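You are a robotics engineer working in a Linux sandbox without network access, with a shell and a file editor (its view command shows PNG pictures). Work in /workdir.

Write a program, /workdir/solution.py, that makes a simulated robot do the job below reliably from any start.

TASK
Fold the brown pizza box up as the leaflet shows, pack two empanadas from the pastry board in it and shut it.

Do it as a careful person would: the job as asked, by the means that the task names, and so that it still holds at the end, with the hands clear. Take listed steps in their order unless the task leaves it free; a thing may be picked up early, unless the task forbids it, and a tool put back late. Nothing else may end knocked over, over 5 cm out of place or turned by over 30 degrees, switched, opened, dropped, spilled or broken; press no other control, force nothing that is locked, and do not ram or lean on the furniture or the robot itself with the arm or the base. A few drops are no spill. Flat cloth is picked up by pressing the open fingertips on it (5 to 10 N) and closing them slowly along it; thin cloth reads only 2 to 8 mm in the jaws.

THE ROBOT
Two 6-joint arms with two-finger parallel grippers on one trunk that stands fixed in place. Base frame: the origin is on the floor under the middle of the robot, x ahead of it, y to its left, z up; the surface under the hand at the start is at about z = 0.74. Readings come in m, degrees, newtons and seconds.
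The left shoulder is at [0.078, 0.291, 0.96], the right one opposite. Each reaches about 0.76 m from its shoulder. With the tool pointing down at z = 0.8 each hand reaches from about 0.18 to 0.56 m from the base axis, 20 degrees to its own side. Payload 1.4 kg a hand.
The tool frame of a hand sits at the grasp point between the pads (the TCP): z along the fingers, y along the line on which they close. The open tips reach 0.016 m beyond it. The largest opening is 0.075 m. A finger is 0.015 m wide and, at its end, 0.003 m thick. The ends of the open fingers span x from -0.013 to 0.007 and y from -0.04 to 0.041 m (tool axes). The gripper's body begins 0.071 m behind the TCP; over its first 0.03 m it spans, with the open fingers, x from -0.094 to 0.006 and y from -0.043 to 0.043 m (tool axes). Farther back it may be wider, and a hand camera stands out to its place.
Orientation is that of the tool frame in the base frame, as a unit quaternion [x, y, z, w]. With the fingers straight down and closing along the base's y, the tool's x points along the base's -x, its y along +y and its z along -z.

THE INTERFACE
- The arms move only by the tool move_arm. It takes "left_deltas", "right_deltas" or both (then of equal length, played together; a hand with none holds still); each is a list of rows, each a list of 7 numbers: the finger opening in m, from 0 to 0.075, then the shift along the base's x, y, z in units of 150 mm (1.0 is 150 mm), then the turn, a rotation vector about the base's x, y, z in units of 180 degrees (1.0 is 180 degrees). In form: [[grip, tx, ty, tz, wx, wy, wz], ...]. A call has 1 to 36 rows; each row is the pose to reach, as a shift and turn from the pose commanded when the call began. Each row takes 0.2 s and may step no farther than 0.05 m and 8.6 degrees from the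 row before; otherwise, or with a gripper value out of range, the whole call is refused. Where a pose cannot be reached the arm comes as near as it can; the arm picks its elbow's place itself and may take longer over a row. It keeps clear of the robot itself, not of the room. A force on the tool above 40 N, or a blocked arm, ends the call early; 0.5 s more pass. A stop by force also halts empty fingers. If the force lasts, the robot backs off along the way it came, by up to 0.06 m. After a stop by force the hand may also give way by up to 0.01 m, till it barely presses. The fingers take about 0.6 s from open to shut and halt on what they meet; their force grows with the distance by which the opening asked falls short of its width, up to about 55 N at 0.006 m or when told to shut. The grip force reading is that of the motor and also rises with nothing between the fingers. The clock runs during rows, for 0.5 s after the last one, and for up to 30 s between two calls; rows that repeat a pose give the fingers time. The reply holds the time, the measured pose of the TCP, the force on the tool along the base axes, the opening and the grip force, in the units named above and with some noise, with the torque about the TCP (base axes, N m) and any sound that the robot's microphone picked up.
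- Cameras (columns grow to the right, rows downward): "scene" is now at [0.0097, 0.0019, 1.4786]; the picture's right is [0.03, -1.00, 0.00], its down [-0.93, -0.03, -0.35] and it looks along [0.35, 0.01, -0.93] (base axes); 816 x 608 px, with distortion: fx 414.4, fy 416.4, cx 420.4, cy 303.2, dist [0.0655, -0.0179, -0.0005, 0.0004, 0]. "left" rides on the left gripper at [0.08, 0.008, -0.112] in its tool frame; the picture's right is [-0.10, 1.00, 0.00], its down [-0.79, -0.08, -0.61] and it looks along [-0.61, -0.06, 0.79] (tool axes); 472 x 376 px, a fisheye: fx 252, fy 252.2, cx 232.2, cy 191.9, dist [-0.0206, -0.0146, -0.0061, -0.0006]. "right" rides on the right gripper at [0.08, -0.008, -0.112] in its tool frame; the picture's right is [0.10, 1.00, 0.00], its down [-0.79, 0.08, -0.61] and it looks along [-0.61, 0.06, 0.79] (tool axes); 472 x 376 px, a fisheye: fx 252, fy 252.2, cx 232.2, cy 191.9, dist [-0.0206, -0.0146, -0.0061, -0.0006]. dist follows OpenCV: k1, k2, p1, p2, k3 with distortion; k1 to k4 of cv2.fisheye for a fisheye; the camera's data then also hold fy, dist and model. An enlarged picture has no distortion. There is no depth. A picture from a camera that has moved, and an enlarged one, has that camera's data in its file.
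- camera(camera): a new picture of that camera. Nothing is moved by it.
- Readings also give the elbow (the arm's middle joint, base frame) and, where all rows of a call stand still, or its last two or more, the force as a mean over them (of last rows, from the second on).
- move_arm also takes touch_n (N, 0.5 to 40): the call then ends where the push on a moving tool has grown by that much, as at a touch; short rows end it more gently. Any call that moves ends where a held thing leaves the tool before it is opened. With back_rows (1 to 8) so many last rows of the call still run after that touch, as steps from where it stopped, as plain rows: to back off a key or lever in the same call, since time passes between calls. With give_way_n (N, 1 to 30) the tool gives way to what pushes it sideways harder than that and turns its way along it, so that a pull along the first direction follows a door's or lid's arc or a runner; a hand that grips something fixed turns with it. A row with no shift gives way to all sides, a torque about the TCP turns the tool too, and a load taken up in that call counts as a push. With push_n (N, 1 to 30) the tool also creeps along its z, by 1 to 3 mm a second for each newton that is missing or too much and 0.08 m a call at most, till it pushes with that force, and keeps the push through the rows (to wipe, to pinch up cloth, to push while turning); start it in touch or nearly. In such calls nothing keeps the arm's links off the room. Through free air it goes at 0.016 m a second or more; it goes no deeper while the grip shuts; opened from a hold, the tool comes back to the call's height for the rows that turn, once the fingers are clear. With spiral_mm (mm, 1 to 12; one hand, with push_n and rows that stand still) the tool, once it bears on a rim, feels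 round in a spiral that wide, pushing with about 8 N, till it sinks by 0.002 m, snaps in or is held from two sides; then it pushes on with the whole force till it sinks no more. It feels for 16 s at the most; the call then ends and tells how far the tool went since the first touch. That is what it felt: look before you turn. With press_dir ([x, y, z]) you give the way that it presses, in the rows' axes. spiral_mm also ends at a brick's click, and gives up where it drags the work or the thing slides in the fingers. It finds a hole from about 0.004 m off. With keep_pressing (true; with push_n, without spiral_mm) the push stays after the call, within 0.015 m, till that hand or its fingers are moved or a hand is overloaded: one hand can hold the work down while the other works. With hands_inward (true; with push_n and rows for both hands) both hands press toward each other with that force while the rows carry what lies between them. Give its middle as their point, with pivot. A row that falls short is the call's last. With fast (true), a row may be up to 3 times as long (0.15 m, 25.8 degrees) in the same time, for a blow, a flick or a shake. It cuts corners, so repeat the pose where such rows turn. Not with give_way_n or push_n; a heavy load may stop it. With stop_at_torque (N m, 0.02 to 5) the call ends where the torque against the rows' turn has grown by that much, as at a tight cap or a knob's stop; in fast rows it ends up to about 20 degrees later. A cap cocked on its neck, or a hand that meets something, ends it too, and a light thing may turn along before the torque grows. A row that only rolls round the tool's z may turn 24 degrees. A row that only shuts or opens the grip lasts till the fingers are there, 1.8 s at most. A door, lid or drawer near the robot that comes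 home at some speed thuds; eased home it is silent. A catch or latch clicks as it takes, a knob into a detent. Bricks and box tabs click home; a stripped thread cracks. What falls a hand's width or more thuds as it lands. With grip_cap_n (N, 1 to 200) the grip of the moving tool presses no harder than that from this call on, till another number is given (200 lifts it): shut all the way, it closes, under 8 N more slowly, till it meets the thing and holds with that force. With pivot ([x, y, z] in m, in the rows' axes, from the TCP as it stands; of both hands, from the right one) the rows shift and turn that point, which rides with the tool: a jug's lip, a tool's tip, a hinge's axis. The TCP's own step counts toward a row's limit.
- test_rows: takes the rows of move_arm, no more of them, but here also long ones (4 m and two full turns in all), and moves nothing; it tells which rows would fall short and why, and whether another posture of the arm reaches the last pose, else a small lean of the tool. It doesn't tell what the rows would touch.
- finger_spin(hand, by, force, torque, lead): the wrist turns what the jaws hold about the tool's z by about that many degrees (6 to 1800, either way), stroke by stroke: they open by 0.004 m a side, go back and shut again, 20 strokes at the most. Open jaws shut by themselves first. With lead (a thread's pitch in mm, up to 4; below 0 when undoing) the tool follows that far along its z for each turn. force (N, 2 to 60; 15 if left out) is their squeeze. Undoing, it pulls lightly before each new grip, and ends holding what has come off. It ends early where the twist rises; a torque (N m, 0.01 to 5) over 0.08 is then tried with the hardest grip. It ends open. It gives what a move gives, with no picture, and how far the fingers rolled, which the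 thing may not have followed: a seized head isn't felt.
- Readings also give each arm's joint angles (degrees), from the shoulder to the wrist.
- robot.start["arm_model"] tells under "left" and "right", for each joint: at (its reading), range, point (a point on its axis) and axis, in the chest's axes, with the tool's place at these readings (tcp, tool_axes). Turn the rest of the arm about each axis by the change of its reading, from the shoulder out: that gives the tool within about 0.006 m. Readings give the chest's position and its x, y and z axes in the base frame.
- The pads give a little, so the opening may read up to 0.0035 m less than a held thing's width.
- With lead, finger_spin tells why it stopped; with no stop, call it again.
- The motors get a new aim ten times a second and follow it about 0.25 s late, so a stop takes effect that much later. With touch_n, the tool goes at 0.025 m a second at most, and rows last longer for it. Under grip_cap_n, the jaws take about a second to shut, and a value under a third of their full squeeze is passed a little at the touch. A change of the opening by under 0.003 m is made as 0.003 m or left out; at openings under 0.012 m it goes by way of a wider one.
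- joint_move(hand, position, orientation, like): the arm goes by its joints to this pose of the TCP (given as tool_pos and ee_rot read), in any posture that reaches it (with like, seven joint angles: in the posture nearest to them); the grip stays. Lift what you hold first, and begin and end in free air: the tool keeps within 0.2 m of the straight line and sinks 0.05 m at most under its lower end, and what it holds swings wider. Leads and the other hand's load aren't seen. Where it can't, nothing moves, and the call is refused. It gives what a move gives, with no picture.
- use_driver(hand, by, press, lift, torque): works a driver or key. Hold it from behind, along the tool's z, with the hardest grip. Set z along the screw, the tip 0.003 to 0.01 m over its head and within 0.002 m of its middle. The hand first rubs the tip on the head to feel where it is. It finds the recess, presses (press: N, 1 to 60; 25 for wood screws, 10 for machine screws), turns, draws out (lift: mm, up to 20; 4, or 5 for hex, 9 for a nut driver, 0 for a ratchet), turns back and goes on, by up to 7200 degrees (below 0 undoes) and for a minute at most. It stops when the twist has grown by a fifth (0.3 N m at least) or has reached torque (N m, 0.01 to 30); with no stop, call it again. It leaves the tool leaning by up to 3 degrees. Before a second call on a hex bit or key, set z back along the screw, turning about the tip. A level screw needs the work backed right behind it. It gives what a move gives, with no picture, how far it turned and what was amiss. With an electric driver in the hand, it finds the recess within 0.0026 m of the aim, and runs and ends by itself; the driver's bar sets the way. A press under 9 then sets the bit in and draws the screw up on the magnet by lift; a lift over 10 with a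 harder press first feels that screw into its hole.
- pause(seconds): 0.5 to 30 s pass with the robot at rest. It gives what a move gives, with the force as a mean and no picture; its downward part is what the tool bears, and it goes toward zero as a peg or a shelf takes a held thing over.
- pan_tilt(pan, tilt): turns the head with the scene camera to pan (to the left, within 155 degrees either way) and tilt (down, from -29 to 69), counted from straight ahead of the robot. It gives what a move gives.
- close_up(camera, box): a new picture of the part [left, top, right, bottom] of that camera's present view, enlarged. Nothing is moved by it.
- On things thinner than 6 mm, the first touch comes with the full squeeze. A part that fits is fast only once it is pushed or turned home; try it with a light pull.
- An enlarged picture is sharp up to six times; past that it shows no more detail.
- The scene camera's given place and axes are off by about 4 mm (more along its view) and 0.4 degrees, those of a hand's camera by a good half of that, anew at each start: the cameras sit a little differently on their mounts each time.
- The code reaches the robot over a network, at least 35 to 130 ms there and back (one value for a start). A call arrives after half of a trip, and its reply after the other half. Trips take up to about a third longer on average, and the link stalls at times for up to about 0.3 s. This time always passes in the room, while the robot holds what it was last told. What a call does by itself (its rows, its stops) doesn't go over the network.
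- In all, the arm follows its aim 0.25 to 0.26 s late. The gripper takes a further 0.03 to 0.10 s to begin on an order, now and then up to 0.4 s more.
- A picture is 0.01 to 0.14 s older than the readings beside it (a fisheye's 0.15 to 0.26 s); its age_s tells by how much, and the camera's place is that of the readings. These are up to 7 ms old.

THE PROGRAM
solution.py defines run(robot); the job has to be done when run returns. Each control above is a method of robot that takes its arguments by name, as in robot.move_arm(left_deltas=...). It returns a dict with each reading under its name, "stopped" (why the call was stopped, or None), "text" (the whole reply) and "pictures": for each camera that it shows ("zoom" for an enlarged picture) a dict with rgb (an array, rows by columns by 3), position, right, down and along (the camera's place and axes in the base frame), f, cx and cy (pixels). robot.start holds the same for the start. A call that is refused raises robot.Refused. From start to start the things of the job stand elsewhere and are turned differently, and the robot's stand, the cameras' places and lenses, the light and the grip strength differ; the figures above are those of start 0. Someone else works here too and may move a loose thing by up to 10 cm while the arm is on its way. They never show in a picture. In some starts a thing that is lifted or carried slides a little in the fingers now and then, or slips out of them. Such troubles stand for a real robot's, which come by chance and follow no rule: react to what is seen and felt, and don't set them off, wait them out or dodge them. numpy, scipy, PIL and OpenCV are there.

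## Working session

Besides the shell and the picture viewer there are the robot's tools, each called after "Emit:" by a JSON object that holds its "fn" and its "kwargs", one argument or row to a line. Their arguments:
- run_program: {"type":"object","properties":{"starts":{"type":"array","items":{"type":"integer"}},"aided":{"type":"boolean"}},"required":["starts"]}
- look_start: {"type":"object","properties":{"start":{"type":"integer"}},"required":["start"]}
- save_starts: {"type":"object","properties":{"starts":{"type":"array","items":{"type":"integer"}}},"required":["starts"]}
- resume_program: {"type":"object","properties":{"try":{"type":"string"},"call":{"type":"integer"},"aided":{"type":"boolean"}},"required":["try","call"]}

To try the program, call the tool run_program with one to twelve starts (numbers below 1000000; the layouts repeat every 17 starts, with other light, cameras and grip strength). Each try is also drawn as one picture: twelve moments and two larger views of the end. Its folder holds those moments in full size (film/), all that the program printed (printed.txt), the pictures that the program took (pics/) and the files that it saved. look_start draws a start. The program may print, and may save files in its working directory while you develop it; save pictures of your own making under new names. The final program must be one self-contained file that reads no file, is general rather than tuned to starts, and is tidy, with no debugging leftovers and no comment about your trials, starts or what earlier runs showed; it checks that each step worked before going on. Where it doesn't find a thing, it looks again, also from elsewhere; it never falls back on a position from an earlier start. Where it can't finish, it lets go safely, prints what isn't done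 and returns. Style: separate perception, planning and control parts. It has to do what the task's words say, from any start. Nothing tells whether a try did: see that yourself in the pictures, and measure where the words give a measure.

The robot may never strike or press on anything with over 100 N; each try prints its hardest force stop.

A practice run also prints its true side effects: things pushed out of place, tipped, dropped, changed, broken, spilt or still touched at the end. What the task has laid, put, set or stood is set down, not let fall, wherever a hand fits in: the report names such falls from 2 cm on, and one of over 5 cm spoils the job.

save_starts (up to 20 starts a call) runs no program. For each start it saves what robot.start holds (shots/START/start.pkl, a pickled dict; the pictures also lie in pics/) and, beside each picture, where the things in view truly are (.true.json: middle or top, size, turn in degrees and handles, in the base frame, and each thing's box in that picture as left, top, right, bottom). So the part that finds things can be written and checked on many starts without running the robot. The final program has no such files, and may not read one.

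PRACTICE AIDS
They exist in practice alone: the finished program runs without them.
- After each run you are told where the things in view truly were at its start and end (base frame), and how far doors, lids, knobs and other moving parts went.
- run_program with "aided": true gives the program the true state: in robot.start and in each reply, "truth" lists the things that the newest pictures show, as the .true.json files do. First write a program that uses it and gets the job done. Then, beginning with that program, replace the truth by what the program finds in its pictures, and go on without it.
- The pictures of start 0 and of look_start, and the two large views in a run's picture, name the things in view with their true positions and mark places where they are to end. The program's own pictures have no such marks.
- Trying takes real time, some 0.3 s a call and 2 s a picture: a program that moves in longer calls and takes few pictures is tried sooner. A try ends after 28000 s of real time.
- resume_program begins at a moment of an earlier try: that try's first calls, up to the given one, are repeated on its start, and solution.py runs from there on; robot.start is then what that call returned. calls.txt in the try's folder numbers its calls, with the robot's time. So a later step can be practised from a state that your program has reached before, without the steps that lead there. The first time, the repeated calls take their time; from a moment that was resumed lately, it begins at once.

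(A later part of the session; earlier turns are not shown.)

```bash
cd /workdir && cat src/c_kinematics.py src/d_control.py src/d_eyes.py
```

```text
# ---------------------------------------------------------------------------------------
# The arms' kinematics and shape
# ---------------------------------------------------------------------------------------

class Chain:
    """The six joints of an arm: swing, shoulder, elbow, wrist pitch, wrist yaw and roll."""

    def __init__(self, start, hand):
        model, used = start["arm_model"][hand], [0, 1, 3, 4, 5, 6]
        chest = np.array(start["chest position"])
        points, axes = 1000 * (np.array(model["point"])[used] + chest), np.array(model["axis"])[used]
        tcp, tool = 1000 * (np.array(model["tcp"]) + chest), np.array(model["tool_axes"]).T
        wrist = points[4] + axes[4] * ((points[5] - points[4]) @ axes[4])
        self.base = np.r_[points[0, :2], points[1, 2]]
        self.lengths = np.linalg.norm(np.diff([self.base, *points[1:4], wrist], axis=0), axis=1).tolist()
        self.wrist = (wrist - tcp) @ tool
        q = self.joints(tcp, tool)
        signs = np.sign((self.linkage(q).joint_axes * axes).sum(1))
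        travel = np.radians(np.array(model["range"]) - np.array(model["at"])[:, None])[used]
        self.limits = np.sort(q[:, None] + signs[:, None] * travel, axis=1)
        self.limits[2, 0] = np.radians(15)      # a straighter elbow is too near its dead point

    def joints(self, tcp, axes):
        """The joint angles for this pose of the tool; beyond reach, those of the stretched arm."""
        offset, upper, fore, drop = self.lengths
        wrist = tcp + axes @ self.wrist - self.base
        swing = atan2(wrist[1], wrist[0])
        out, across = np.array([[cos(swing), sin(swing), 0], [-sin(swing), cos(swing), 0]])
        x, z = axes[:, 0], axes[:, 2]
        pitch = atan2(z @ out, z[2]) % (2 * np.pi)
        far, high = wrist @ out - offset - drop * sin(pitch), wrist[2] - drop * cos(pitch)
        elbow = acos(max(-1, min(1, (far ** 2 + high ** 2 - upper ** 2 - fore ** 2) / (2 * upper * fore))))
        shoulder = atan2(far, high) - atan2(fore * sin(elbow), upper + fore * cos(elbow))
        yaw_axis = sin(pitch) * Z - cos(pitch) * out
        yaw, roll = asin(max(-1, min(1, z @ across))), atan2(x @ cross(z, yaw_axis), -(x @ yaw_axis))
        return np.array([swing, shoulder, elbow, pitch - shoulder - elbow, yaw, roll])

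    def linkage(self, q):
        out, across = np.array([[cos(q[0]), sin(q[0]), 0], [-sin(q[0]), cos(q[0]), 0]])
        points = [self.base]
        for length, pitch in zip(self.lengths, (np.pi / 2, q[1], q[1] + q[2], q[1] + q[2] + q[3])):
            along = sin(pitch) * out + cos(pitch) * Z
            points.append(points[-1] + length * along)
        yaw_axis, z = cross(along, across), along * cos(q[4]) + across * sin(q[4])
        x = cross(z, yaw_axis) * sin(q[5]) - yaw_axis * cos(q[5])
        axes = np.array([x, cross(z, x), z]).T
        return Linkage(points[-1] - axes @ self.wrist, axes, np.array(points + points[-1:]),
                       np.array([Z, across, across, across, yaw_axis, -z]))


@dataclass
class Linkage:
    tcp: np.ndarray
    axes: np.ndarray
    joint_points: np.ndarray
    joint_axes: np.ndarray

    def torques(self, wrench):
        """At the joints, for a force and a torque that the tool exerts at its TCP."""
        return (self.joint_axes * (np.cross(self.tcp - self.joint_points, wrench[:3]) + wrench[3:])).sum(1)

    def loads(self):
        """About what the arm's own weight puts on each joint, in N m."""
        _, shoulder, elbow, pitch, wrist, _ = self.joint_points
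        places = np.array([(shoulder + elbow) / 2, elbow, (elbow + pitch) / 2, pitch,
                           wrist + 39.5 * self.joint_axes[4], self.tcp + self.axes @ (-40, 0, -110)])
        masses, last_joint = np.array([1.0, 0.5, 0.6, 0.4, 0.4, 0.9]), np.array([1, 1, 2, 2, 3, 5])
        levers = (np.cross(places[None] - self.joint_points[:, None], -Z) * self.joint_axes[:, None]).sum(2)
        return 0.0098 * (levers * masses * (last_joint >= np.arange(6)[:, None])).sum(1)


def _shell(*spans):
    grid = np.stack(np.meshgrid(*(np.linspace(a, b, int(np.ceil((b - a) / 12)) + 1) for a, b in spans)), -1)
    outer = np.ones(grid.shape[:3], bool)
    outer[1:-1, 1:-1, 1:-1] = False
    return grid[outer]


def _finger():
    depths, backs, thicknesses = np.array([(0, 1, 2), (12, -7, 3.5), (24, -16, 5), (36, -27, 8),
                                           (48, -40, 13), (60, -55, 18), (72, -72, 22), (84, -90, 22)]).T
    points = []
    for depth in (*range(0, 48, 4), 48, 60, 72, 84):
        back, thickness = np.interp(depth, depths, backs), np.interp(depth, depths, thicknesses)
        for x in np.linspace(back, 6, 2 + int((6 - back) / (5 if depth < 48 else 12))):
            points += [(x, 0, TIP[2] - depth), (x, thickness, TIP[2] - depth)]
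    return np.array(points)


# In the tool's axes: the end of the shut fingers, one finger, and the rest of the hand.
TIP = np.array([3.5, 0, 16.0])
FINGER = _finger()
PALM = _shell((-94, 6), (-43, 43), (-101, -71))
HOUSING = np.vstack([PALM, _shell((55, 103), (-28, 28), (-140, -98)), _shell((0, 55), (-20, 20), (-140, -115)),
                     [(-44 + 42 * cos(a), 42 * sin(a), z) for a in np.arange(0, 6.28, 0.35)
                      for z in range(-190, -104, 12)]])
WIDEST, LINK_RADIUS = 75.0, 40.0
SHELF_FRONT, SHELF_LEVELS = 177.0, (870.0, 955.0)       # the trunk's shelf, with a margin


class Shape:
    """Points on an arm in one posture."""

    def __init__(self, linkage, opening):
        self.linkage = linkage
        finger = FINGER + (0, max(opening, 0) / 2, 0)
        self.local = np.vstack([finger, finger * (1, -1, 1), HOUSING])
        self.hand = self.local @ linkage.axes.T + linkage.tcp

    @cached_property
    def links(self):
        ends = self.linkage.joint_points[1:5]
        return np.vstack([np.linspace(a, b, n) for a, b, n in zip(ends, ends[1:], (9, 9, 4))])

    @cached_property
    def tree(self):
        return cKDTree(self.hand)

    @property
    def above_tips(self):
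        return self.hand[self.local[:, 2] < TIP[2] - 14]

    @property
    def shelf_gap(self):
        level = (self.hand[:, 2] > SHELF_LEVELS[0]) & (self.hand[:, 2] < SHELF_LEVELS[1])
        return self.hand[level, 0].min(initial=np.inf) - SHELF_FRONT

    def gap(self, other):
        return min(self.tree.query(other.hand, distance_upper_bound=40)[0].min(),
                   self.tree.query(other.links)[0].min() - LINK_RADIUS,
                   other.tree.query(self.links)[0].min() - LINK_RADIUS,
                   np.linalg.norm(self.links[:, None] - other.links, axis=2).min() - 2 * LINK_RADIUS)

    def solids(self):
        """Convex pieces that cover the arm: fingers and palm first."""
        cuts = np.cumsum([len(FINGER), len(FINGER), len(PALM)])
        cube = 1.2 * LINK_RADIUS * np.array(list(itertools.product((-1, 1), repeat=3)))
        return np.split(self.hand, cuts) + [np.vstack([a + cube, b + cube])
                                            for a, b in zip(self.links, self.links[1:])]


# ---------------------------------------------------------------------------------------
# Control: soft arms that follow aims
# ---------------------------------------------------------------------------------------

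SHUT = -1.0         # as an opening: squeeze
NO_WRENCH = np.zeros(6)
NO_CAP = 200


@dataclass
class Aim:
    """A pose for a hand, the force and torque it is to exert there, and the rows it may take."""

    tcp: np.ndarray
    axes: np.ndarray
    opening: float = 0.0
    wrench: np.ndarray = field(default_factory=NO_WRENCH.copy)
    rows: int = 0           # 0: as many as the distance needs
    box: Box = None         # the box's state at that moment, where it differs from the stroke's start


def easing(rows):
    """Shares of a way, one for each row, that end gently."""
    return np.r_[np.arange(1, rows), rows - np.array([0.45, 0.12, 0])] / rows


class Arm:
    """Knows where a hand really is, and commands beyond an aim by what the joints will lag.

    `goal` is the wanted (joint angles, opening, wrench); `sense` is the way each joint last turned.
    """

    STIFFNESS = 1000.0 * np.array([80, 80, 80, 10, 10, 10])     # N mm for each radian
    FRICTION = np.radians([0.42, 0, 0, 0.6, 0.9, 0.95])
    FRICTION_BY_LOAD = np.radians([0, 0.17, 0.19, 0.5, 0.5, 0])
    SAG = np.radians([0, 0.1, 0.15, 0.1, 0, 0])
    PLAY = np.radians([0.2, 0.05, 0.05, 0.25, 0.25, 0.7])

    def __init__(self, hand, start):
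        self.hand = hand
        self.motor_chain = Chain(start, hand)       # as the robot reads itself
        self.chain = copy.copy(self.motor_chain)    # as calibrated
        self.offsets, self.mount = np.zeros(6), np.zeros(6)
        self.sense, self.learned_friction = np.zeros(6), np.zeros((2, 6))
        self.read(start)
        self.accept_pose(min(self.opening, WIDEST))

    def read(self, reply):
        self.read_tcp = 1000 * np.array(reply[self.hand + "_tool_pos"])
        self.read_axes = Rotation.from_quat(reply[self.hand + "_ee_rot"]).as_matrix()
        self.read_joints = self.motor_chain.joints(self.read_tcp, self.read_axes)
        self.opening = 1000 * reply[self.hand + "_opening"]

    def accept_pose(self, opening):
        """After a stop the robot counts its commands from the pose that it reads."""
        self.commanded = (self.read_tcp, self.read_axes, opening)
        self.goal = (self.joints, opening, NO_WRENCH)

    @property
    def joints(self):
        return self.read_joints + self.offsets - self.PLAY * self.sense

    @property
    def pose(self):
        return self.chain.linkage(self.joints)

    @property
    def aim(self):
        linkage = self.chain.linkage(self.goal[0])
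        return Aim(linkage.tcp, linkage.axes, *self.goal[1:])

    @property
    def shape(self):
        return Shape(self.pose, self.opening)

    def allows(self, q, margin):
        room = self.chain.limits + self.offsets[:, None] - q[:, None]
        return max(room[:, 0].max(), -room[:, 1].min()) < -np.radians(margin)

    def pushing(self, q, wrench):
        """The joint angles to command so that the hand, held back at q, exerts the wrench."""
        return q + self.chain.linkage(q).torques(wrench) / self.STIFFNESS if wrench.any() else q

    def camera_motion(self):
        """The rigid motion from where the robot reads the hand's camera to where it really is."""
        pose = self.pose
        rotation = pose.axes @ from_rotvec(self.mount[3:]) @ self.read_axes.T
        return rotation, pose.tcp + pose.axes @ self.mount[:3] - rotation @ self.read_tcp

    def calibrate(self, sightings, touches):
        """Fits the joints' offsets, the arm's foot and the camera's mount; returns the misfit in mm.

        A sighting is (joint angles, TCP, axes) as the camera tells them; a touch is (joint angles, height).
        """
        spread = np.r_[[0.04] * 6, [2.5] * 3, [0.004] * 3, [5] * 3]

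        def misfits(x):
            found = []
            for q, tcp, axes in sightings:
                pose = self.motor_chain.linkage(q + x[:6])
                found += [tcp - pose.tcp - pose.axes @ x[6:9] - x[12:],
                          170 * to_rotvec(axes @ (pose.axes @ from_rotvec(x[9:12])).T)]
            for q, height in touches:
                pose = self.motor_chain.linkage(q + x[:6])
                found.append([2 * (height - (pose.tcp + pose.axes @ TIP)[2] - x[14])])
            return np.concatenate(found)

        x = least_squares(lambda x: np.r_[misfits(x), 0.7 * x / spread], np.zeros(15), x_scale=spread,
                          loss="soft_l1", f_scale=2).x
        self.goal = (self.goal[0] + x[:6] - self.offsets, *self.goal[1:])
        self.offsets, self.mount, self.chain.base = x[:6], x[6:12], self.motor_chain.base + x[12:]
        note(self.hand, "offsets", np.degrees(x[:6]), "mount", x[6:9], "foot", x[12:], "misfits", misfits(x))
        return np.sqrt(np.mean(misfits(x) ** 2))

    def path(self, aims, speed, spin):
        """Goals for each row along straight lines through the aims."""
        goals, a = [], self.aim
        for b in aims:
            rotation = to_rotvec(b.axes @ a.axes.T)
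            length, angle = norm(b.tcp - a.tcp), np.degrees(norm(rotation))
            rows = b.rows or max(1, int(np.ceil(5 * max(length / speed, angle / spin) - 1e-6)))
            gentle = b is aims[-1] and not b.rows and max(length / 8, angle / 1.7) > rows
            for t in easing(rows) if gentle else np.arange(1, rows + 1) / rows:
                q = self.chain.joints(a.tcp + t * (b.tcp - a.tcp), from_rotvec(t * rotation) @ a.axes)
                if not self.allows(q, 1.5):
                    raise Setback(f"the {self.hand} hand cannot reach")
                opening = b.opening if SHUT in (a.opening, b.opening) else a.opening + t * (b.opening - a.opening)
                goals.append((q, opening, a.wrench + t * (b.wrench - a.wrench)))
            a = b
        return goals

    def command(self, goal):
        """Makes this the goal; returns the (TCP, axes, opening) to ask of the robot for it."""
        q, opening, wrench = goal
        self.sense = np.clip(self.sense + (q - self.goal[0]) / np.radians(0.05), -1, 1)
        self.goal = goal
        friction = (self.FRICTION + self.FRICTION_BY_LOAD * np.abs(self.chain.linkage(q).loads())
                    + np.where(self.sense > 0, *self.learned_friction))
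        asked = self.motor_chain.linkage(self.pushing(q, wrench) - self.offsets - self.SAG
                                         + (friction + self.PLAY) * self.sense)
        return asked.tcp, asked.axes, float(np.clip(opening, 0, WIDEST))

    def learn(self):
        """Corrects the friction terms by what the free hand falls short; False if it is on its aim."""
        pose, aim = self.pose, self.aim
        if norm(pose.tcp - aim.tcp) < 1.2 and norm(to_rotvec(pose.axes @ aim.axes.T)) < 0.012:
            return False
        for j, error in enumerate(self.goal[0] - self.joints):
            least = np.radians((0.08, 0.08, 0.1, 0.15, 0.15, 0.3)[j])
            if abs(error) > least:
                if abs(self.sense[j]) == 1:
                    terms = self.learned_friction[int(self.sense[j] < 0)]
                    terms[j] = np.clip(terms[j] + 0.8 * error * self.sense[j], -0.012, 0.02)
                if error * self.sense[j] > 0 or abs(error) > 2 * least:
                    self.sense[j] = np.sign(error)
        return True


class Bot:
    """Both arms, and the line to the robot."""

    def __init__(self, robot):
        self.robot = robot
        self.arms = {hand: Arm(hand, robot.start) for hand in HANDS}
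        self.clicks = 0

    def call(self, name, **arguments):
        reply = getattr(self.robot, name)(**arguments)
        if "left_tool_pos" in reply:
            for arm in self.arms.values():
                arm.read(reply)
        self.clicks += sum(line.count("click") for line in reply["text"].splitlines() if line.startswith("heard"))
        return reply

    def move(self, aims, speed=150, spin=25, cap=None):
        """Takes each hand through its aims. False if something slipped from the fingers on the way."""
        return self.play({hand: self.arms[hand].path(aims[hand], speed, spin) for hand in aims}, cap)

    def play(self, paths, cap=None):
        before = {hand: (arm.goal, arm.sense) for hand, arm in self.arms.items()}
        commands = self._commands(paths)
        for first in range(0, len(next(iter(commands.values()))), 36):
            batch = {hand: poses[first:first + 36] for hand, poses in commands.items()}
            arguments = {f"{hand}_deltas": self._rows(hand, poses) for hand, poses in batch.items()}
            try:
                reply = self.call("move_arm", **arguments, **({"grip_cap_n": cap} if cap else {}))
            except self.robot.Refused as refusal:
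                for hand in paths:
                    arm = self.arms[hand]
                    arm.goal, arm.sense = before[hand] if first == 0 else ((arm.joints, *arm.goal[1:]), arm.sense)
                raise Setback(f"a move was refused: {refusal}") from refusal
            if reply["stopped"] or "short" in reply["text"]:
                return self._stopped(reply["stopped"] or "a row fell short", paths)
            for hand, poses in batch.items():
                self.arms[hand].commanded = poses[-1]
        return True

    def settle(self, hand, rounds=3):
        arm = self.arms[hand]
        for _ in range(rounds):
            if arm.learn():
                self.play({hand: [arm.goal] * 2})

    def _commands(self, paths):
        """The poses to ask for, as many for each hand, in steps that the robot accepts."""
        commands = {hand: [self.arms[hand].commanded] for hand in paths}
        for row in range(max(map(len, paths.values()))):
            steps = {hand: (commands[hand][-1], self.arms[hand].command(path[min(row, len(path) - 1)]))
                     for hand, path in paths.items()}
            turns = {hand: to_rotvec(b[1] @ a[1].T) for hand, (a, b) in steps.items()}
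            parts = 1 + int(max(max(norm(b[0] - a[0]) / 48, np.degrees(norm(turns[hand])) / 8.3)
                                for hand, (a, b) in steps.items()))
            for hand, (a, b) in steps.items():
                commands[hand] += [(a[0] + t * (b[0] - a[0]), from_rotvec(t * turns[hand]) @ a[1], b[2])
                                   for t in np.arange(1, parts + 1) / parts]
        return {hand: poses[1:] for hand, poses in commands.items()}

    def _rows(self, hand, poses):
        tcp, axes, _ = self.arms[hand].commanded
        return [[opening / 1000, *((p - tcp) / 150).tolist(), *(to_rotvec(r @ axes.T) / np.pi).tolist()]
                for p, r, opening in poses]

    def _stopped(self, reason, paths):
        note("STOP", reason)
        pressing = {hand: [arm.goal] * 3 for hand, arm in self.arms.items()
                    if hand not in paths and arm.goal[2].any()}
        for arm in self.arms.values():
            arm.accept_pose(np.clip(arm.opening, 0, WIDEST))
        if "held thing" not in reason:
            raise Setback(reason)
        if pressing:
            self.play(pressing)
        return False


class Eyes:
    """Takes pictures with the robot masked out, through cameras that have been put right."""

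    SHELF = np.array([(x, y, 900.0) for x in (-100, 160) for y in np.linspace(-430, 430, 9)])

    def __init__(self, bot):
        self.bot = bot
        self.head_motion, self.last_whole = (np.eye(3), np.zeros(3)), None

    def scene(self, middle=None, radius=None):
        """The whole view, or the part that shows `radius` to either side of `middle`."""
        if middle is None:
            view = self.last_whole = View(self.bot.call("camera", camera="scene")["pictures"]["scene"])
        else:
            whole = self.last_whole.moved(*self.head_motion)
            size = np.array(whole.hidden.shape[::-1])
            half = radius * whole.focal[0] / ((middle - whole.origin) @ whole.axes[2]) * size / size[0]
            centre = np.clip(whole.project(middle), half, size - half)
            part = np.r_[centre - half, centre + half].astype(int).tolist()
            view = View(self.bot.call("close_up", camera="scene", box=part)["pictures"]["zoom"])
        view = view.moved(*self.head_motion)
        view.hide([self.SHELF] + [solid for arm in self.bot.arms.values() for solid in arm.shape.solids()], 3)
        return view

    def around(self, box):
        rim = np.vstack(list(box.corners().values()))
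        return self.scene((rim.min(0) + rim.max(0)) / 2, max(np.ptp(rim[:, 1]) / 2, np.ptp(rim[:, 0]) / 1.5) + 50)

    def hand(self, hand):
        picture = self.bot.call("camera", camera=hand)["pictures"][hand]
        view = View(picture).moved(*self.bot.arms[hand].camera_motion())
        view.hide(self.bot.arms[hand].shape.solids()[:3] + self.bot.arms[other(hand)].shape.solids(), 7)
        return view

    def find_blank(self, table):
        """Finds the flat blank anywhere in view, and puts the scene camera right by it."""
        self.head_motion = (np.eye(3), np.zeros(3))
        view = self.scene()
        box = search_box(view, Box((400, 100, table), 0), range(-180, 180, 5))
        box = fit_box([BoxMatch(view, box)], box)
        view = self.around(box)
        note_view(self, "blank", view, box)
        match = BoxMatch(view, box)
        box = fit_box([match], box)
        *motion, agreeing = sight_blank(view, box)
        note("blank", box.place, match.agreement(box), agreeing, np.degrees(to_rotvec(motion[0])) * 10)
        if min(match.agreement(box)) < 0.7 or agreeing < 120:
            return None
        self.head_motion = motion
        return box

    def box_from_above(self, box, watch, guess):
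        for _ in range(3):
            view = self.around(box)
            match = BoxMatch(view, box)
            note_view(self, "scene", view, box, watch, guess)
            starts = [box, box.folded(guess)] if guess else [box]
            fitted = max((fit_box([match], start, watch) for start in starts), key=match.score)
            if match.agreement(fitted)[0] > 0.85 and norm(fitted.origin - box.origin) < 25:
                return fitted
            note("lost", match.agreement(fitted), fitted.place - box.place)
            box = search_box(self.scene(), fitted, np.arange(-45, 46, 5) + box.yaw)
        raise Setback("the box is not seen")

    def box_from_hand(self, hand, box, watch):
        view = self.hand(hand)
        match = BoxMatch(view, box)
        note_view(self, hand, view, box, watch, {})
        fitted = fit_box([match], box, watch)
        if match.agreement(fitted)[0] < 0.85 or norm((fitted.place - box.place) * (1, 1, 2.5)) > 22:
            note("lost", match.agreement(fitted), fitted.place - box.place)
            raise Setback("the box is not where it was")
        return fitted

    def sight_hand(self, hand, box):
        """One sighting for `Arm.calibrate`, or none if too little of the blank's outline is found."""
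        arm, view = self.bot.arms[hand], self.hand(hand)
        note_view(self, "sight " + hand, view, box)
        aimed = aim_at_blank(view, box)
        *motion, agreeing = sight_blank(aimed, box)
        seen, (rotation, shift) = aimed.moved(*motion), arm.camera_motion()
        turned = seen.axes.T @ view.axes
        note("sighting", hand, agreeing, np.degrees(to_rotvec(turned)), seen.origin - view.origin)
        tcp = seen.origin + turned @ (rotation @ arm.read_tcp + shift - view.origin)
        return [(arm.joints - arm.offsets, tcp, turned @ rotation @ arm.read_axes)] if agreeing > 60 else []

    def table(self, box, nearest, leftmost):
        """The empanadas, and the map of all that stands around the box."""
        view = self.scene()
        note_view(self, "whole", view, box, {}, {})
        empanadas = dev_empanadas(self, view, box)
        return empanadas, Surroundings(view, box, empanadas, nearest, leftmost)

    def empanada_under(self, hand, empanada):
        view = self.hand(hand)
        note_view(self, "pick", view, None, empanada, {})
        return empanada
```

```bash
cd /workdir && sed -n 1,330p src/e_strokes.py
```

```text
# ---------------------------------------------------------------------------------------
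# Control: the strokes of one hand
# ---------------------------------------------------------------------------------------

def leaning(lean):
    """The rotation that leans an upright thing's top toward (u, v) by so many degrees."""
    return from_rotvec(np.radians([-lean[1], lean[0], 0]))


class Stroke:
    """What one hand does, held with its camera at a bearing from u and its top leaning toward (u, v).

    `keys` are the poses by which the planner judges it; the hand is brought to `hover` before `run`.
    """

    touches = ()        # the panels that the fingers may meet above their tips
    on_board = False

    def __init__(self, hand, box, camera, lean, cost, **details):
        self.hand, self.box, self.camera, self.lean, self.cost = hand, box, camera, np.array(lean, float), cost
        self.__dict__.update(details)

    def __repr__(self):
        return f"{type(self).__name__}({self.hand}, {self.camera}, {self.lean})"

    def hover(self):
        return self.keys()[0]

    def axes(self, tilt=(0, 0)):
        return self.box.axes @ leaning(tilt) @ leaning(self.lean) @ turn(Z, self.camera - 180) @ DOWN

    def tip(self, axes, opening, finger):
        """From the TCP to the end of the finger that lies toward `finger` (u, v), or to between the two."""
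        side = 0 if finger is None else np.sign(self.box.axes[:, :2] @ finger @ axes[:, 1])
        return axes @ (TIP + side * opening / 2 * Y)

    def at(self, place, opening=0.0, finger=None, force=(0, 0, 0), rows=0, tilt=(0, 0), grip=None, folds=None):
        """The aim that has that fingertip at a place on the box and pushing with `force`."""
        axes = self.axes(tilt)
        tip, force = self.tip(axes, opening, finger), self.box.axes @ force
        return Aim(self.box.point(place) - tip, axes, opening if grip is None else grip,
                   np.r_[force, cross(tip, force)], rows, folds and self.box.folded(folds))

    def where(self, bot, finger=None):
        arm = bot.arms[self.hand]
        pose = arm.pose
        return self.box.local(pose.tcp + self.tip(pose.axes, arm.opening, finger))

    def go(self, bot, *aims, **options):
        kept = bot.move({self.hand: aims}, **options)
        note_move(bot, self)
        return kept

    def rise(self, bot, by, **options):
        aim = bot.arms[self.hand].aim
        self.go(bot, Aim(aim.tcp + by * Z, aim.axes, aim.opening), **options)


class Peer(Stroke):
    """Holds the hand's camera over a place."""

    def keys(self):
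        return [self.at(self.place, WIDEST)]


class Hold(Stroke):
    """Presses the box down at a spot with the shut fingers."""

    def hover(self):
        return self.at((*self.spot, 80))

    def keys(self):
        return [self.at((*self.spot, CARD), force=(0, 0, -self.force), rows=3)]

    def run(self, bot):
        self.go(bot, self.at((*self.spot, 11)), self.at((*self.spot, CARD), rows=2), *self.keys())


class Drag(Stroke):
    """Slides the box through the places of `way` under the open fingertips."""

    PRESS, SLIDING = 10, 0.48

    def pressing(self, box, toward=None, z=CARD, rows=0):
        way = np.zeros(3) if toward is None else toward.point((*self.spot, 0)) - box.point((*self.spot, 0))
        box = toward or box
        force = self.PRESS * (z == CARD) * (self.SLIDING * way / max(norm(way), 15) @ box.axes - Z)
        aim = Stroke(self.hand, box, self.camera, self.lean, 0).at((*self.spot, z), 70, force=force, rows=rows)
        return replace(aim, box=box)

    def keys(self):
        way = [self.box, *self.way]
        return [self.pressing(self.box, z=75), self.pressing(self.box),
                *map(self.pressing, way, way[1:]), self.pressing(way[-1], z=75)]

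    def run(self, bot):
        self.go(bot, self.pressing(self.box, z=12))
        bot.settle(self.hand, 1)
        self.go(bot, self.pressing(self.box, z=4, rows=2), self.pressing(self.box, rows=3))
        for start, end in zip([self.box, *self.way], self.way):
            moving = self.pressing(start, end)
            lead = np.r_[moving.wrench[:3], cross(self.pressing(start).axes @ TIP, moving.wrench[:3])]
            self.go(bot, replace(self.pressing(start), wrench=lead, rows=2), moving, speed=70, spin=15)
        self.go(bot, self.pressing(end, rows=2), self.pressing(end, z=4, rows=3), self.pressing(end, z=75))


class Tow(Stroke):
    """Takes the folded box by its front wall through the places of `way`."""

    touches = ("front wall", "wall top", "inner wall")

    def on_wall(self, box, z, opening, rows=0):
        aim = Stroke(self.hand, box, self.camera, self.lean, 0).at((0, -73, z), opening, rows=rows)
        return replace(aim, box=box)

    def keys(self):
        return [self.on_wall(self.box, 85, 30), *(self.on_wall(box, 24, 30) for box in (self.box, *self.way))]

    def run(self, bot):
        self.go(bot, self.on_wall(self.box, 24, 30))
        self.go(bot, self.on_wall(self.box, 24, SHUT, 8), cap=12)
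        self.go(bot, *(self.on_wall(box, 24, SHUT) for box in self.way), speed=80, spin=15)
        self.go(bot, self.on_wall(self.way[-1], 24, 30, 4), self.on_wall(self.way[-1], 85, 30), cap=NO_CAP)


class FlapStroke(Stroke):
    """A stroke across the crease of `panel`, `aside` from its middle; x counts outward from the crease."""

    def __init__(self, *stance, panel, aside):
        super().__init__(*stance)
        self.panel, self.touches = panel, (panel, "wall top") if panel == "inner wall" else (panel,)
        self.outward, self.length = PANELS[panel].outward[:2], PANELS[panel].length
        self.crease = PANELS[panel].hinge[:2] + aside * np.abs(self.outward[::-1])
        self.slid = 0.0     # how much farther out the crease is felt than it was seen

    @property
    def angle(self):
        return max(self.box.angles[self.panel], 0)

    def across(self, x, z, force=(0, 0), **details):
        return self.at((*self.crease + self.outward * (x + self.slid), z),
                       force=(*self.outward * force[0], force[1]), **details)

    def felt(self, bot, finger=None):
        place = self.where(bot, finger)
        return (place[:2] - self.crease) @ self.outward - self.slid, place[2]


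class Pinch(FlapStroke):
    """One finger presses the card `inset` behind the crease; the other one closes on the flap's edge."""

    def pressing(self, inset, z, roll, opening, rows=0, force=0, grip=None):
        return self.across(-inset, z, (0, -force), opening=opening, finger=-self.outward, rows=rows,
                           tilt=-roll * self.outward, grip=grip)

    def underside(self, inset, angle, radius):
        """A point of the flap as seen from the pressing fingertip."""
        c, s = cos_sin(angle)
        return np.array([inset + radius * c + CARD / 2 * s, radius * s - CARD / 2 * (c + 1)])

    def roll_for(self, inset, angle, overlap=0):
        """The roll at which the closing finger reaches `overlap` past the flap's edge."""
        x, z = self.underside(inset, angle, self.length)
        return np.degrees(atan2(z, x) - asin(min(1, overlap / np.hypot(x, z))))

    def opening_for(self, inset, angle, roll):
        c, s = cos_sin(roll)
        x, z = self.underside(inset, angle, np.linspace(0, self.length, 90))
        return max((x * c + z * s)[np.r_[(z * c > x * s)[:-1], True]])

    def take_bearings(self, bot, angle):
        """With the edge between the fingers: the true inset."""
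        inset = bot.arms[self.hand].opening + 0.7 - self.underside(0, angle, self.length)[0]
        self.slid += inset + self.felt(bot, -self.outward)[0]
        return inset


class FirstLift(Pinch):
    """Takes a flat flap by its edge and rolls the hand, so that the flap stays a little off the table."""

    PRESS = 29

    def keys(self):
        inset = 68 - self.length
        return [self.pressing(inset, 70, 0, WIDEST), self.pressing(inset, CARD, -3, WIDEST, force=self.PRESS),
                self.pressing(inset, CARD, 26, WIDEST, force=self.PRESS)]

    def run(self, bot):
        inset, press = 68 - self.length, self.PRESS
        self.go(bot, self.pressing(inset, 10 + self.length * cos_sin(self.angle)[1], -3, WIDEST))
        bot.settle(self.hand)
        self.go(bot, self.pressing(inset, CARD, -3, WIDEST, 2), self.pressing(inset, CARD, -3, WIDEST, 3, press))
        self.go(bot, self.pressing(inset, CARD, -3, WIDEST, 1, press, SHUT),
                self.pressing(inset, CARD, -1.8, 68, 7, press, SHUT), cap=7)
        if bot.arms[self.hand].opening < self.length + 5:
            raise Setback("the fingers missed the edge")
        inset = self.take_bearings(bot, 0)
        top = max(angle for angle in range(20, 51) if self.roll_for(inset, angle) <= 26)
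        aims = [self.pressing(inset, CARD, -1.8, inset + self.length, 2, press, SHUT)]
        for angle in np.linspace(0, top, 6)[1:]:
            roll = self.roll_for(inset, angle)
            opening = self.opening_for(inset, angle, roll)
            aims.append(self.pressing(inset, CARD, roll, opening, 1, press, SHUT))
        self.go(bot, *aims, cap=24)
        self.go(bot, self.pressing(inset, CARD, roll, WIDEST, 3, 16),
                self.pressing(inset, CARD, 0.6 * roll, WIDEST, 2, 10), self.pressing(inset, 9, 0.3 * roll, WIDEST, 2),
                self.pressing(inset, 75, 0, WIDEST), cap=NO_CAP)


class Curl(Pinch):
    """Bends a lifted flap further; the lid's flap is then laid right over, so that it stays square."""

    PRESS = 28

    @property
    def inset(self):
        return min(42, 68 - self.underside(0, self.angle, self.length)[0])

    def keys(self):
        return [self.pressing(self.inset, 70, 0, WIDEST),
                *(self.pressing(self.inset, CARD, roll, WIDEST, force=self.PRESS) for roll in (-2, 25))]

    def run(self, bot):
        inset, press, edge = self.inset, self.PRESS, self.underside(0, self.angle, self.length)[1]
        self.go(bot, self.pressing(inset, edge + 14, -2, WIDEST))
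        bot.settle(self.hand)
        self.go(bot, *(self.pressing(inset, z, -2, WIDEST, rows, force)
                       for z, rows, force in ((8, 4, 0), (1, 2, 0), (1, 2, 2), (CARD, 3, press))))
        if self.angle < 60:
            self.go(bot, self.pressing(inset, CARD, -2, WIDEST, 1, press, 50),
                    self.pressing(inset, CARD, 0, 69, 7, press, 50), cap=5)
            inset = self.take_bearings(bot, self.angle + 6)
            top, aims = max(angle for angle in range(10, 97) if self.roll_for(inset, angle, edge + 1) < 25), []
            for angle in np.linspace(self.angle + 6, top, 7)[1:]:
                roll = self.roll_for(inset, angle, edge + 1)
                opening = self.opening_for(inset, angle, roll)
                aims.append(self.pressing(inset, CARD, roll, opening, 2, press, opening - 4))
            self.go(bot, *aims, cap=7)
            if top < 82 or self.panel != "flap":
                self.go(bot, self.pressing(inset, CARD, roll, 72, 3, press),
                        self.pressing(inset, CARD, 10, WIDEST, 2, press / 2), self.pressing(inset, 12, 0, WIDEST, 2),
                        self.pressing(inset, 75, 0, WIDEST), cap=NO_CAP)
                return
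        else:
            self.go(bot, self.pressing(inset, CARD, 22, 62, 5, press))
        self.lay_over(bot, inset)

    def lay_over(self, bot, inset):
        aims = []
        for angle in (110, 125, 140, 155, 176):
            x, z = self.underside(inset, angle, 21)
            roll = min(22, np.degrees(atan2(z, x)))
            opening = self.opening_for(inset, angle, roll)
            aims.append(self.pressing(inset, CARD, roll, opening, 3, self.PRESS))
        self.go(bot, *aims, cap=10)
        aims = []
        for angle in (160, 135, 120, 105, 90, 72):      # let back gently, or it springs too far
            x, z = self.underside(0, angle, 25 if aims else 21)
            aims.append(self.across(x, z + CARD, opening=34 if aims else opening, finger=self.outward, rows=3,
                                    tilt=-5 * self.outward))
        self.go(bot, *aims)
        self.rise(bot, 55, cap=NO_CAP)


class Sweep(FlapStroke):
    """The shut fingers catch a lifted side, raise it and press it well over, so that it stays upright."""

    PEAK = 152

    def __init__(self, *stance, **details):
        super().__init__(*stance, **details)
        self.touches += tuple(name for name in PANELS if PANELS[name].parent == self.panel)
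        self.radius = 0.72 * self.length

    @staticmethod
    def push(angle, inward, onward):
        c, s = cos_sin(angle)
        return -inward * c - onward * s, -inward * s + onward * c

    def on_arc(self, angle, force, rows=0):
        c, s = cos_sin(angle)
        return self.across(self.radius * c + 3 * s, 2 + self.radius * s - 2 * c, self.push(angle - 8, 0, force),
                           rows=rows)

    def keys(self):
        return [self.across(self.length + 14, 75), self.across(self.length + 14, 2),
                self.across(self.length, 10, (-6, 2)), self.on_arc(100, 4), self.across(-28, 18, (-5, -20))]

    def reached(self, bot):
        x, z = self.felt(bot)
        return np.degrees(acos(min(1, (x - 4) / self.length)) if x > 4 else atan2(z - 3, x - 3))

    def run(self, bot):
        x, z = self.length * np.array(cos_sin(self.angle))
        under = min(max(z, 6), 11)
        z = max(z - under, 0)
        self.go(bot, self.across(x + 14, z + 9))
        bot.settle(self.hand, 1)
        self.go(bot, self.across(x + 14, z, (0, -1), rows=3), self.across(x + 3, z, (-2, -1), rows=3),
                self.across(x + 3, z, (-6 if self.angle < 25 else -2.5, 0), rows=3))
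        if self.angle < 25 and self.felt(bot)[0] < x - 16:
            raise Setback("the fingers slid over the edge")
        for angles in ((22, 34), (46, 58), (70,)):
            aims = [self.across(self.length * cos_sin(angle)[0] + 4, self.length * cos_sin(angle)[1] - under,
                                self.push(angle, 6 * min(1, (85 - angle) / 45), 2.8), rows=2)
                    for angle in angles if angle > self.angle + 4]
            if aims:
                self.go(bot, *aims)
        force, goal = 3.9, None
        for _ in range(8):
            angle = self.reached(bot)
            if goal:    # what the hand still lags tells how much force was missing
                stiffness = 0.17 + 0.33 * cos_sin(angle)[0] ** 2
                force = np.clip(force + 0.6 * np.radians(goal - angle) * self.radius * stiffness, 1, 8)
            if angle > 124:
                break
            goal = min(angle + 26, 134)
            self.go(bot, self.on_arc(goal, force, 3))
        self.go(bot, self.on_arc(142, force + 1, 3), self.on_arc(142, force + 1, 3))
        for force in (8, 11, 14, 17, 20):
            self.go(bot, self.across(-28.4, 18.3, (-force / 4, -force), rows=3))
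            if self.reached(bot) > self.PEAK:
                break
        r = self.radius
        self.go(bot, self.across(-0.7 * r, 0.8 * r, (0, -1), rows=2), self.across(-0.3 * r, r, rows=3),
                self.across(14, r, rows=3), self.across(16, 80))
```

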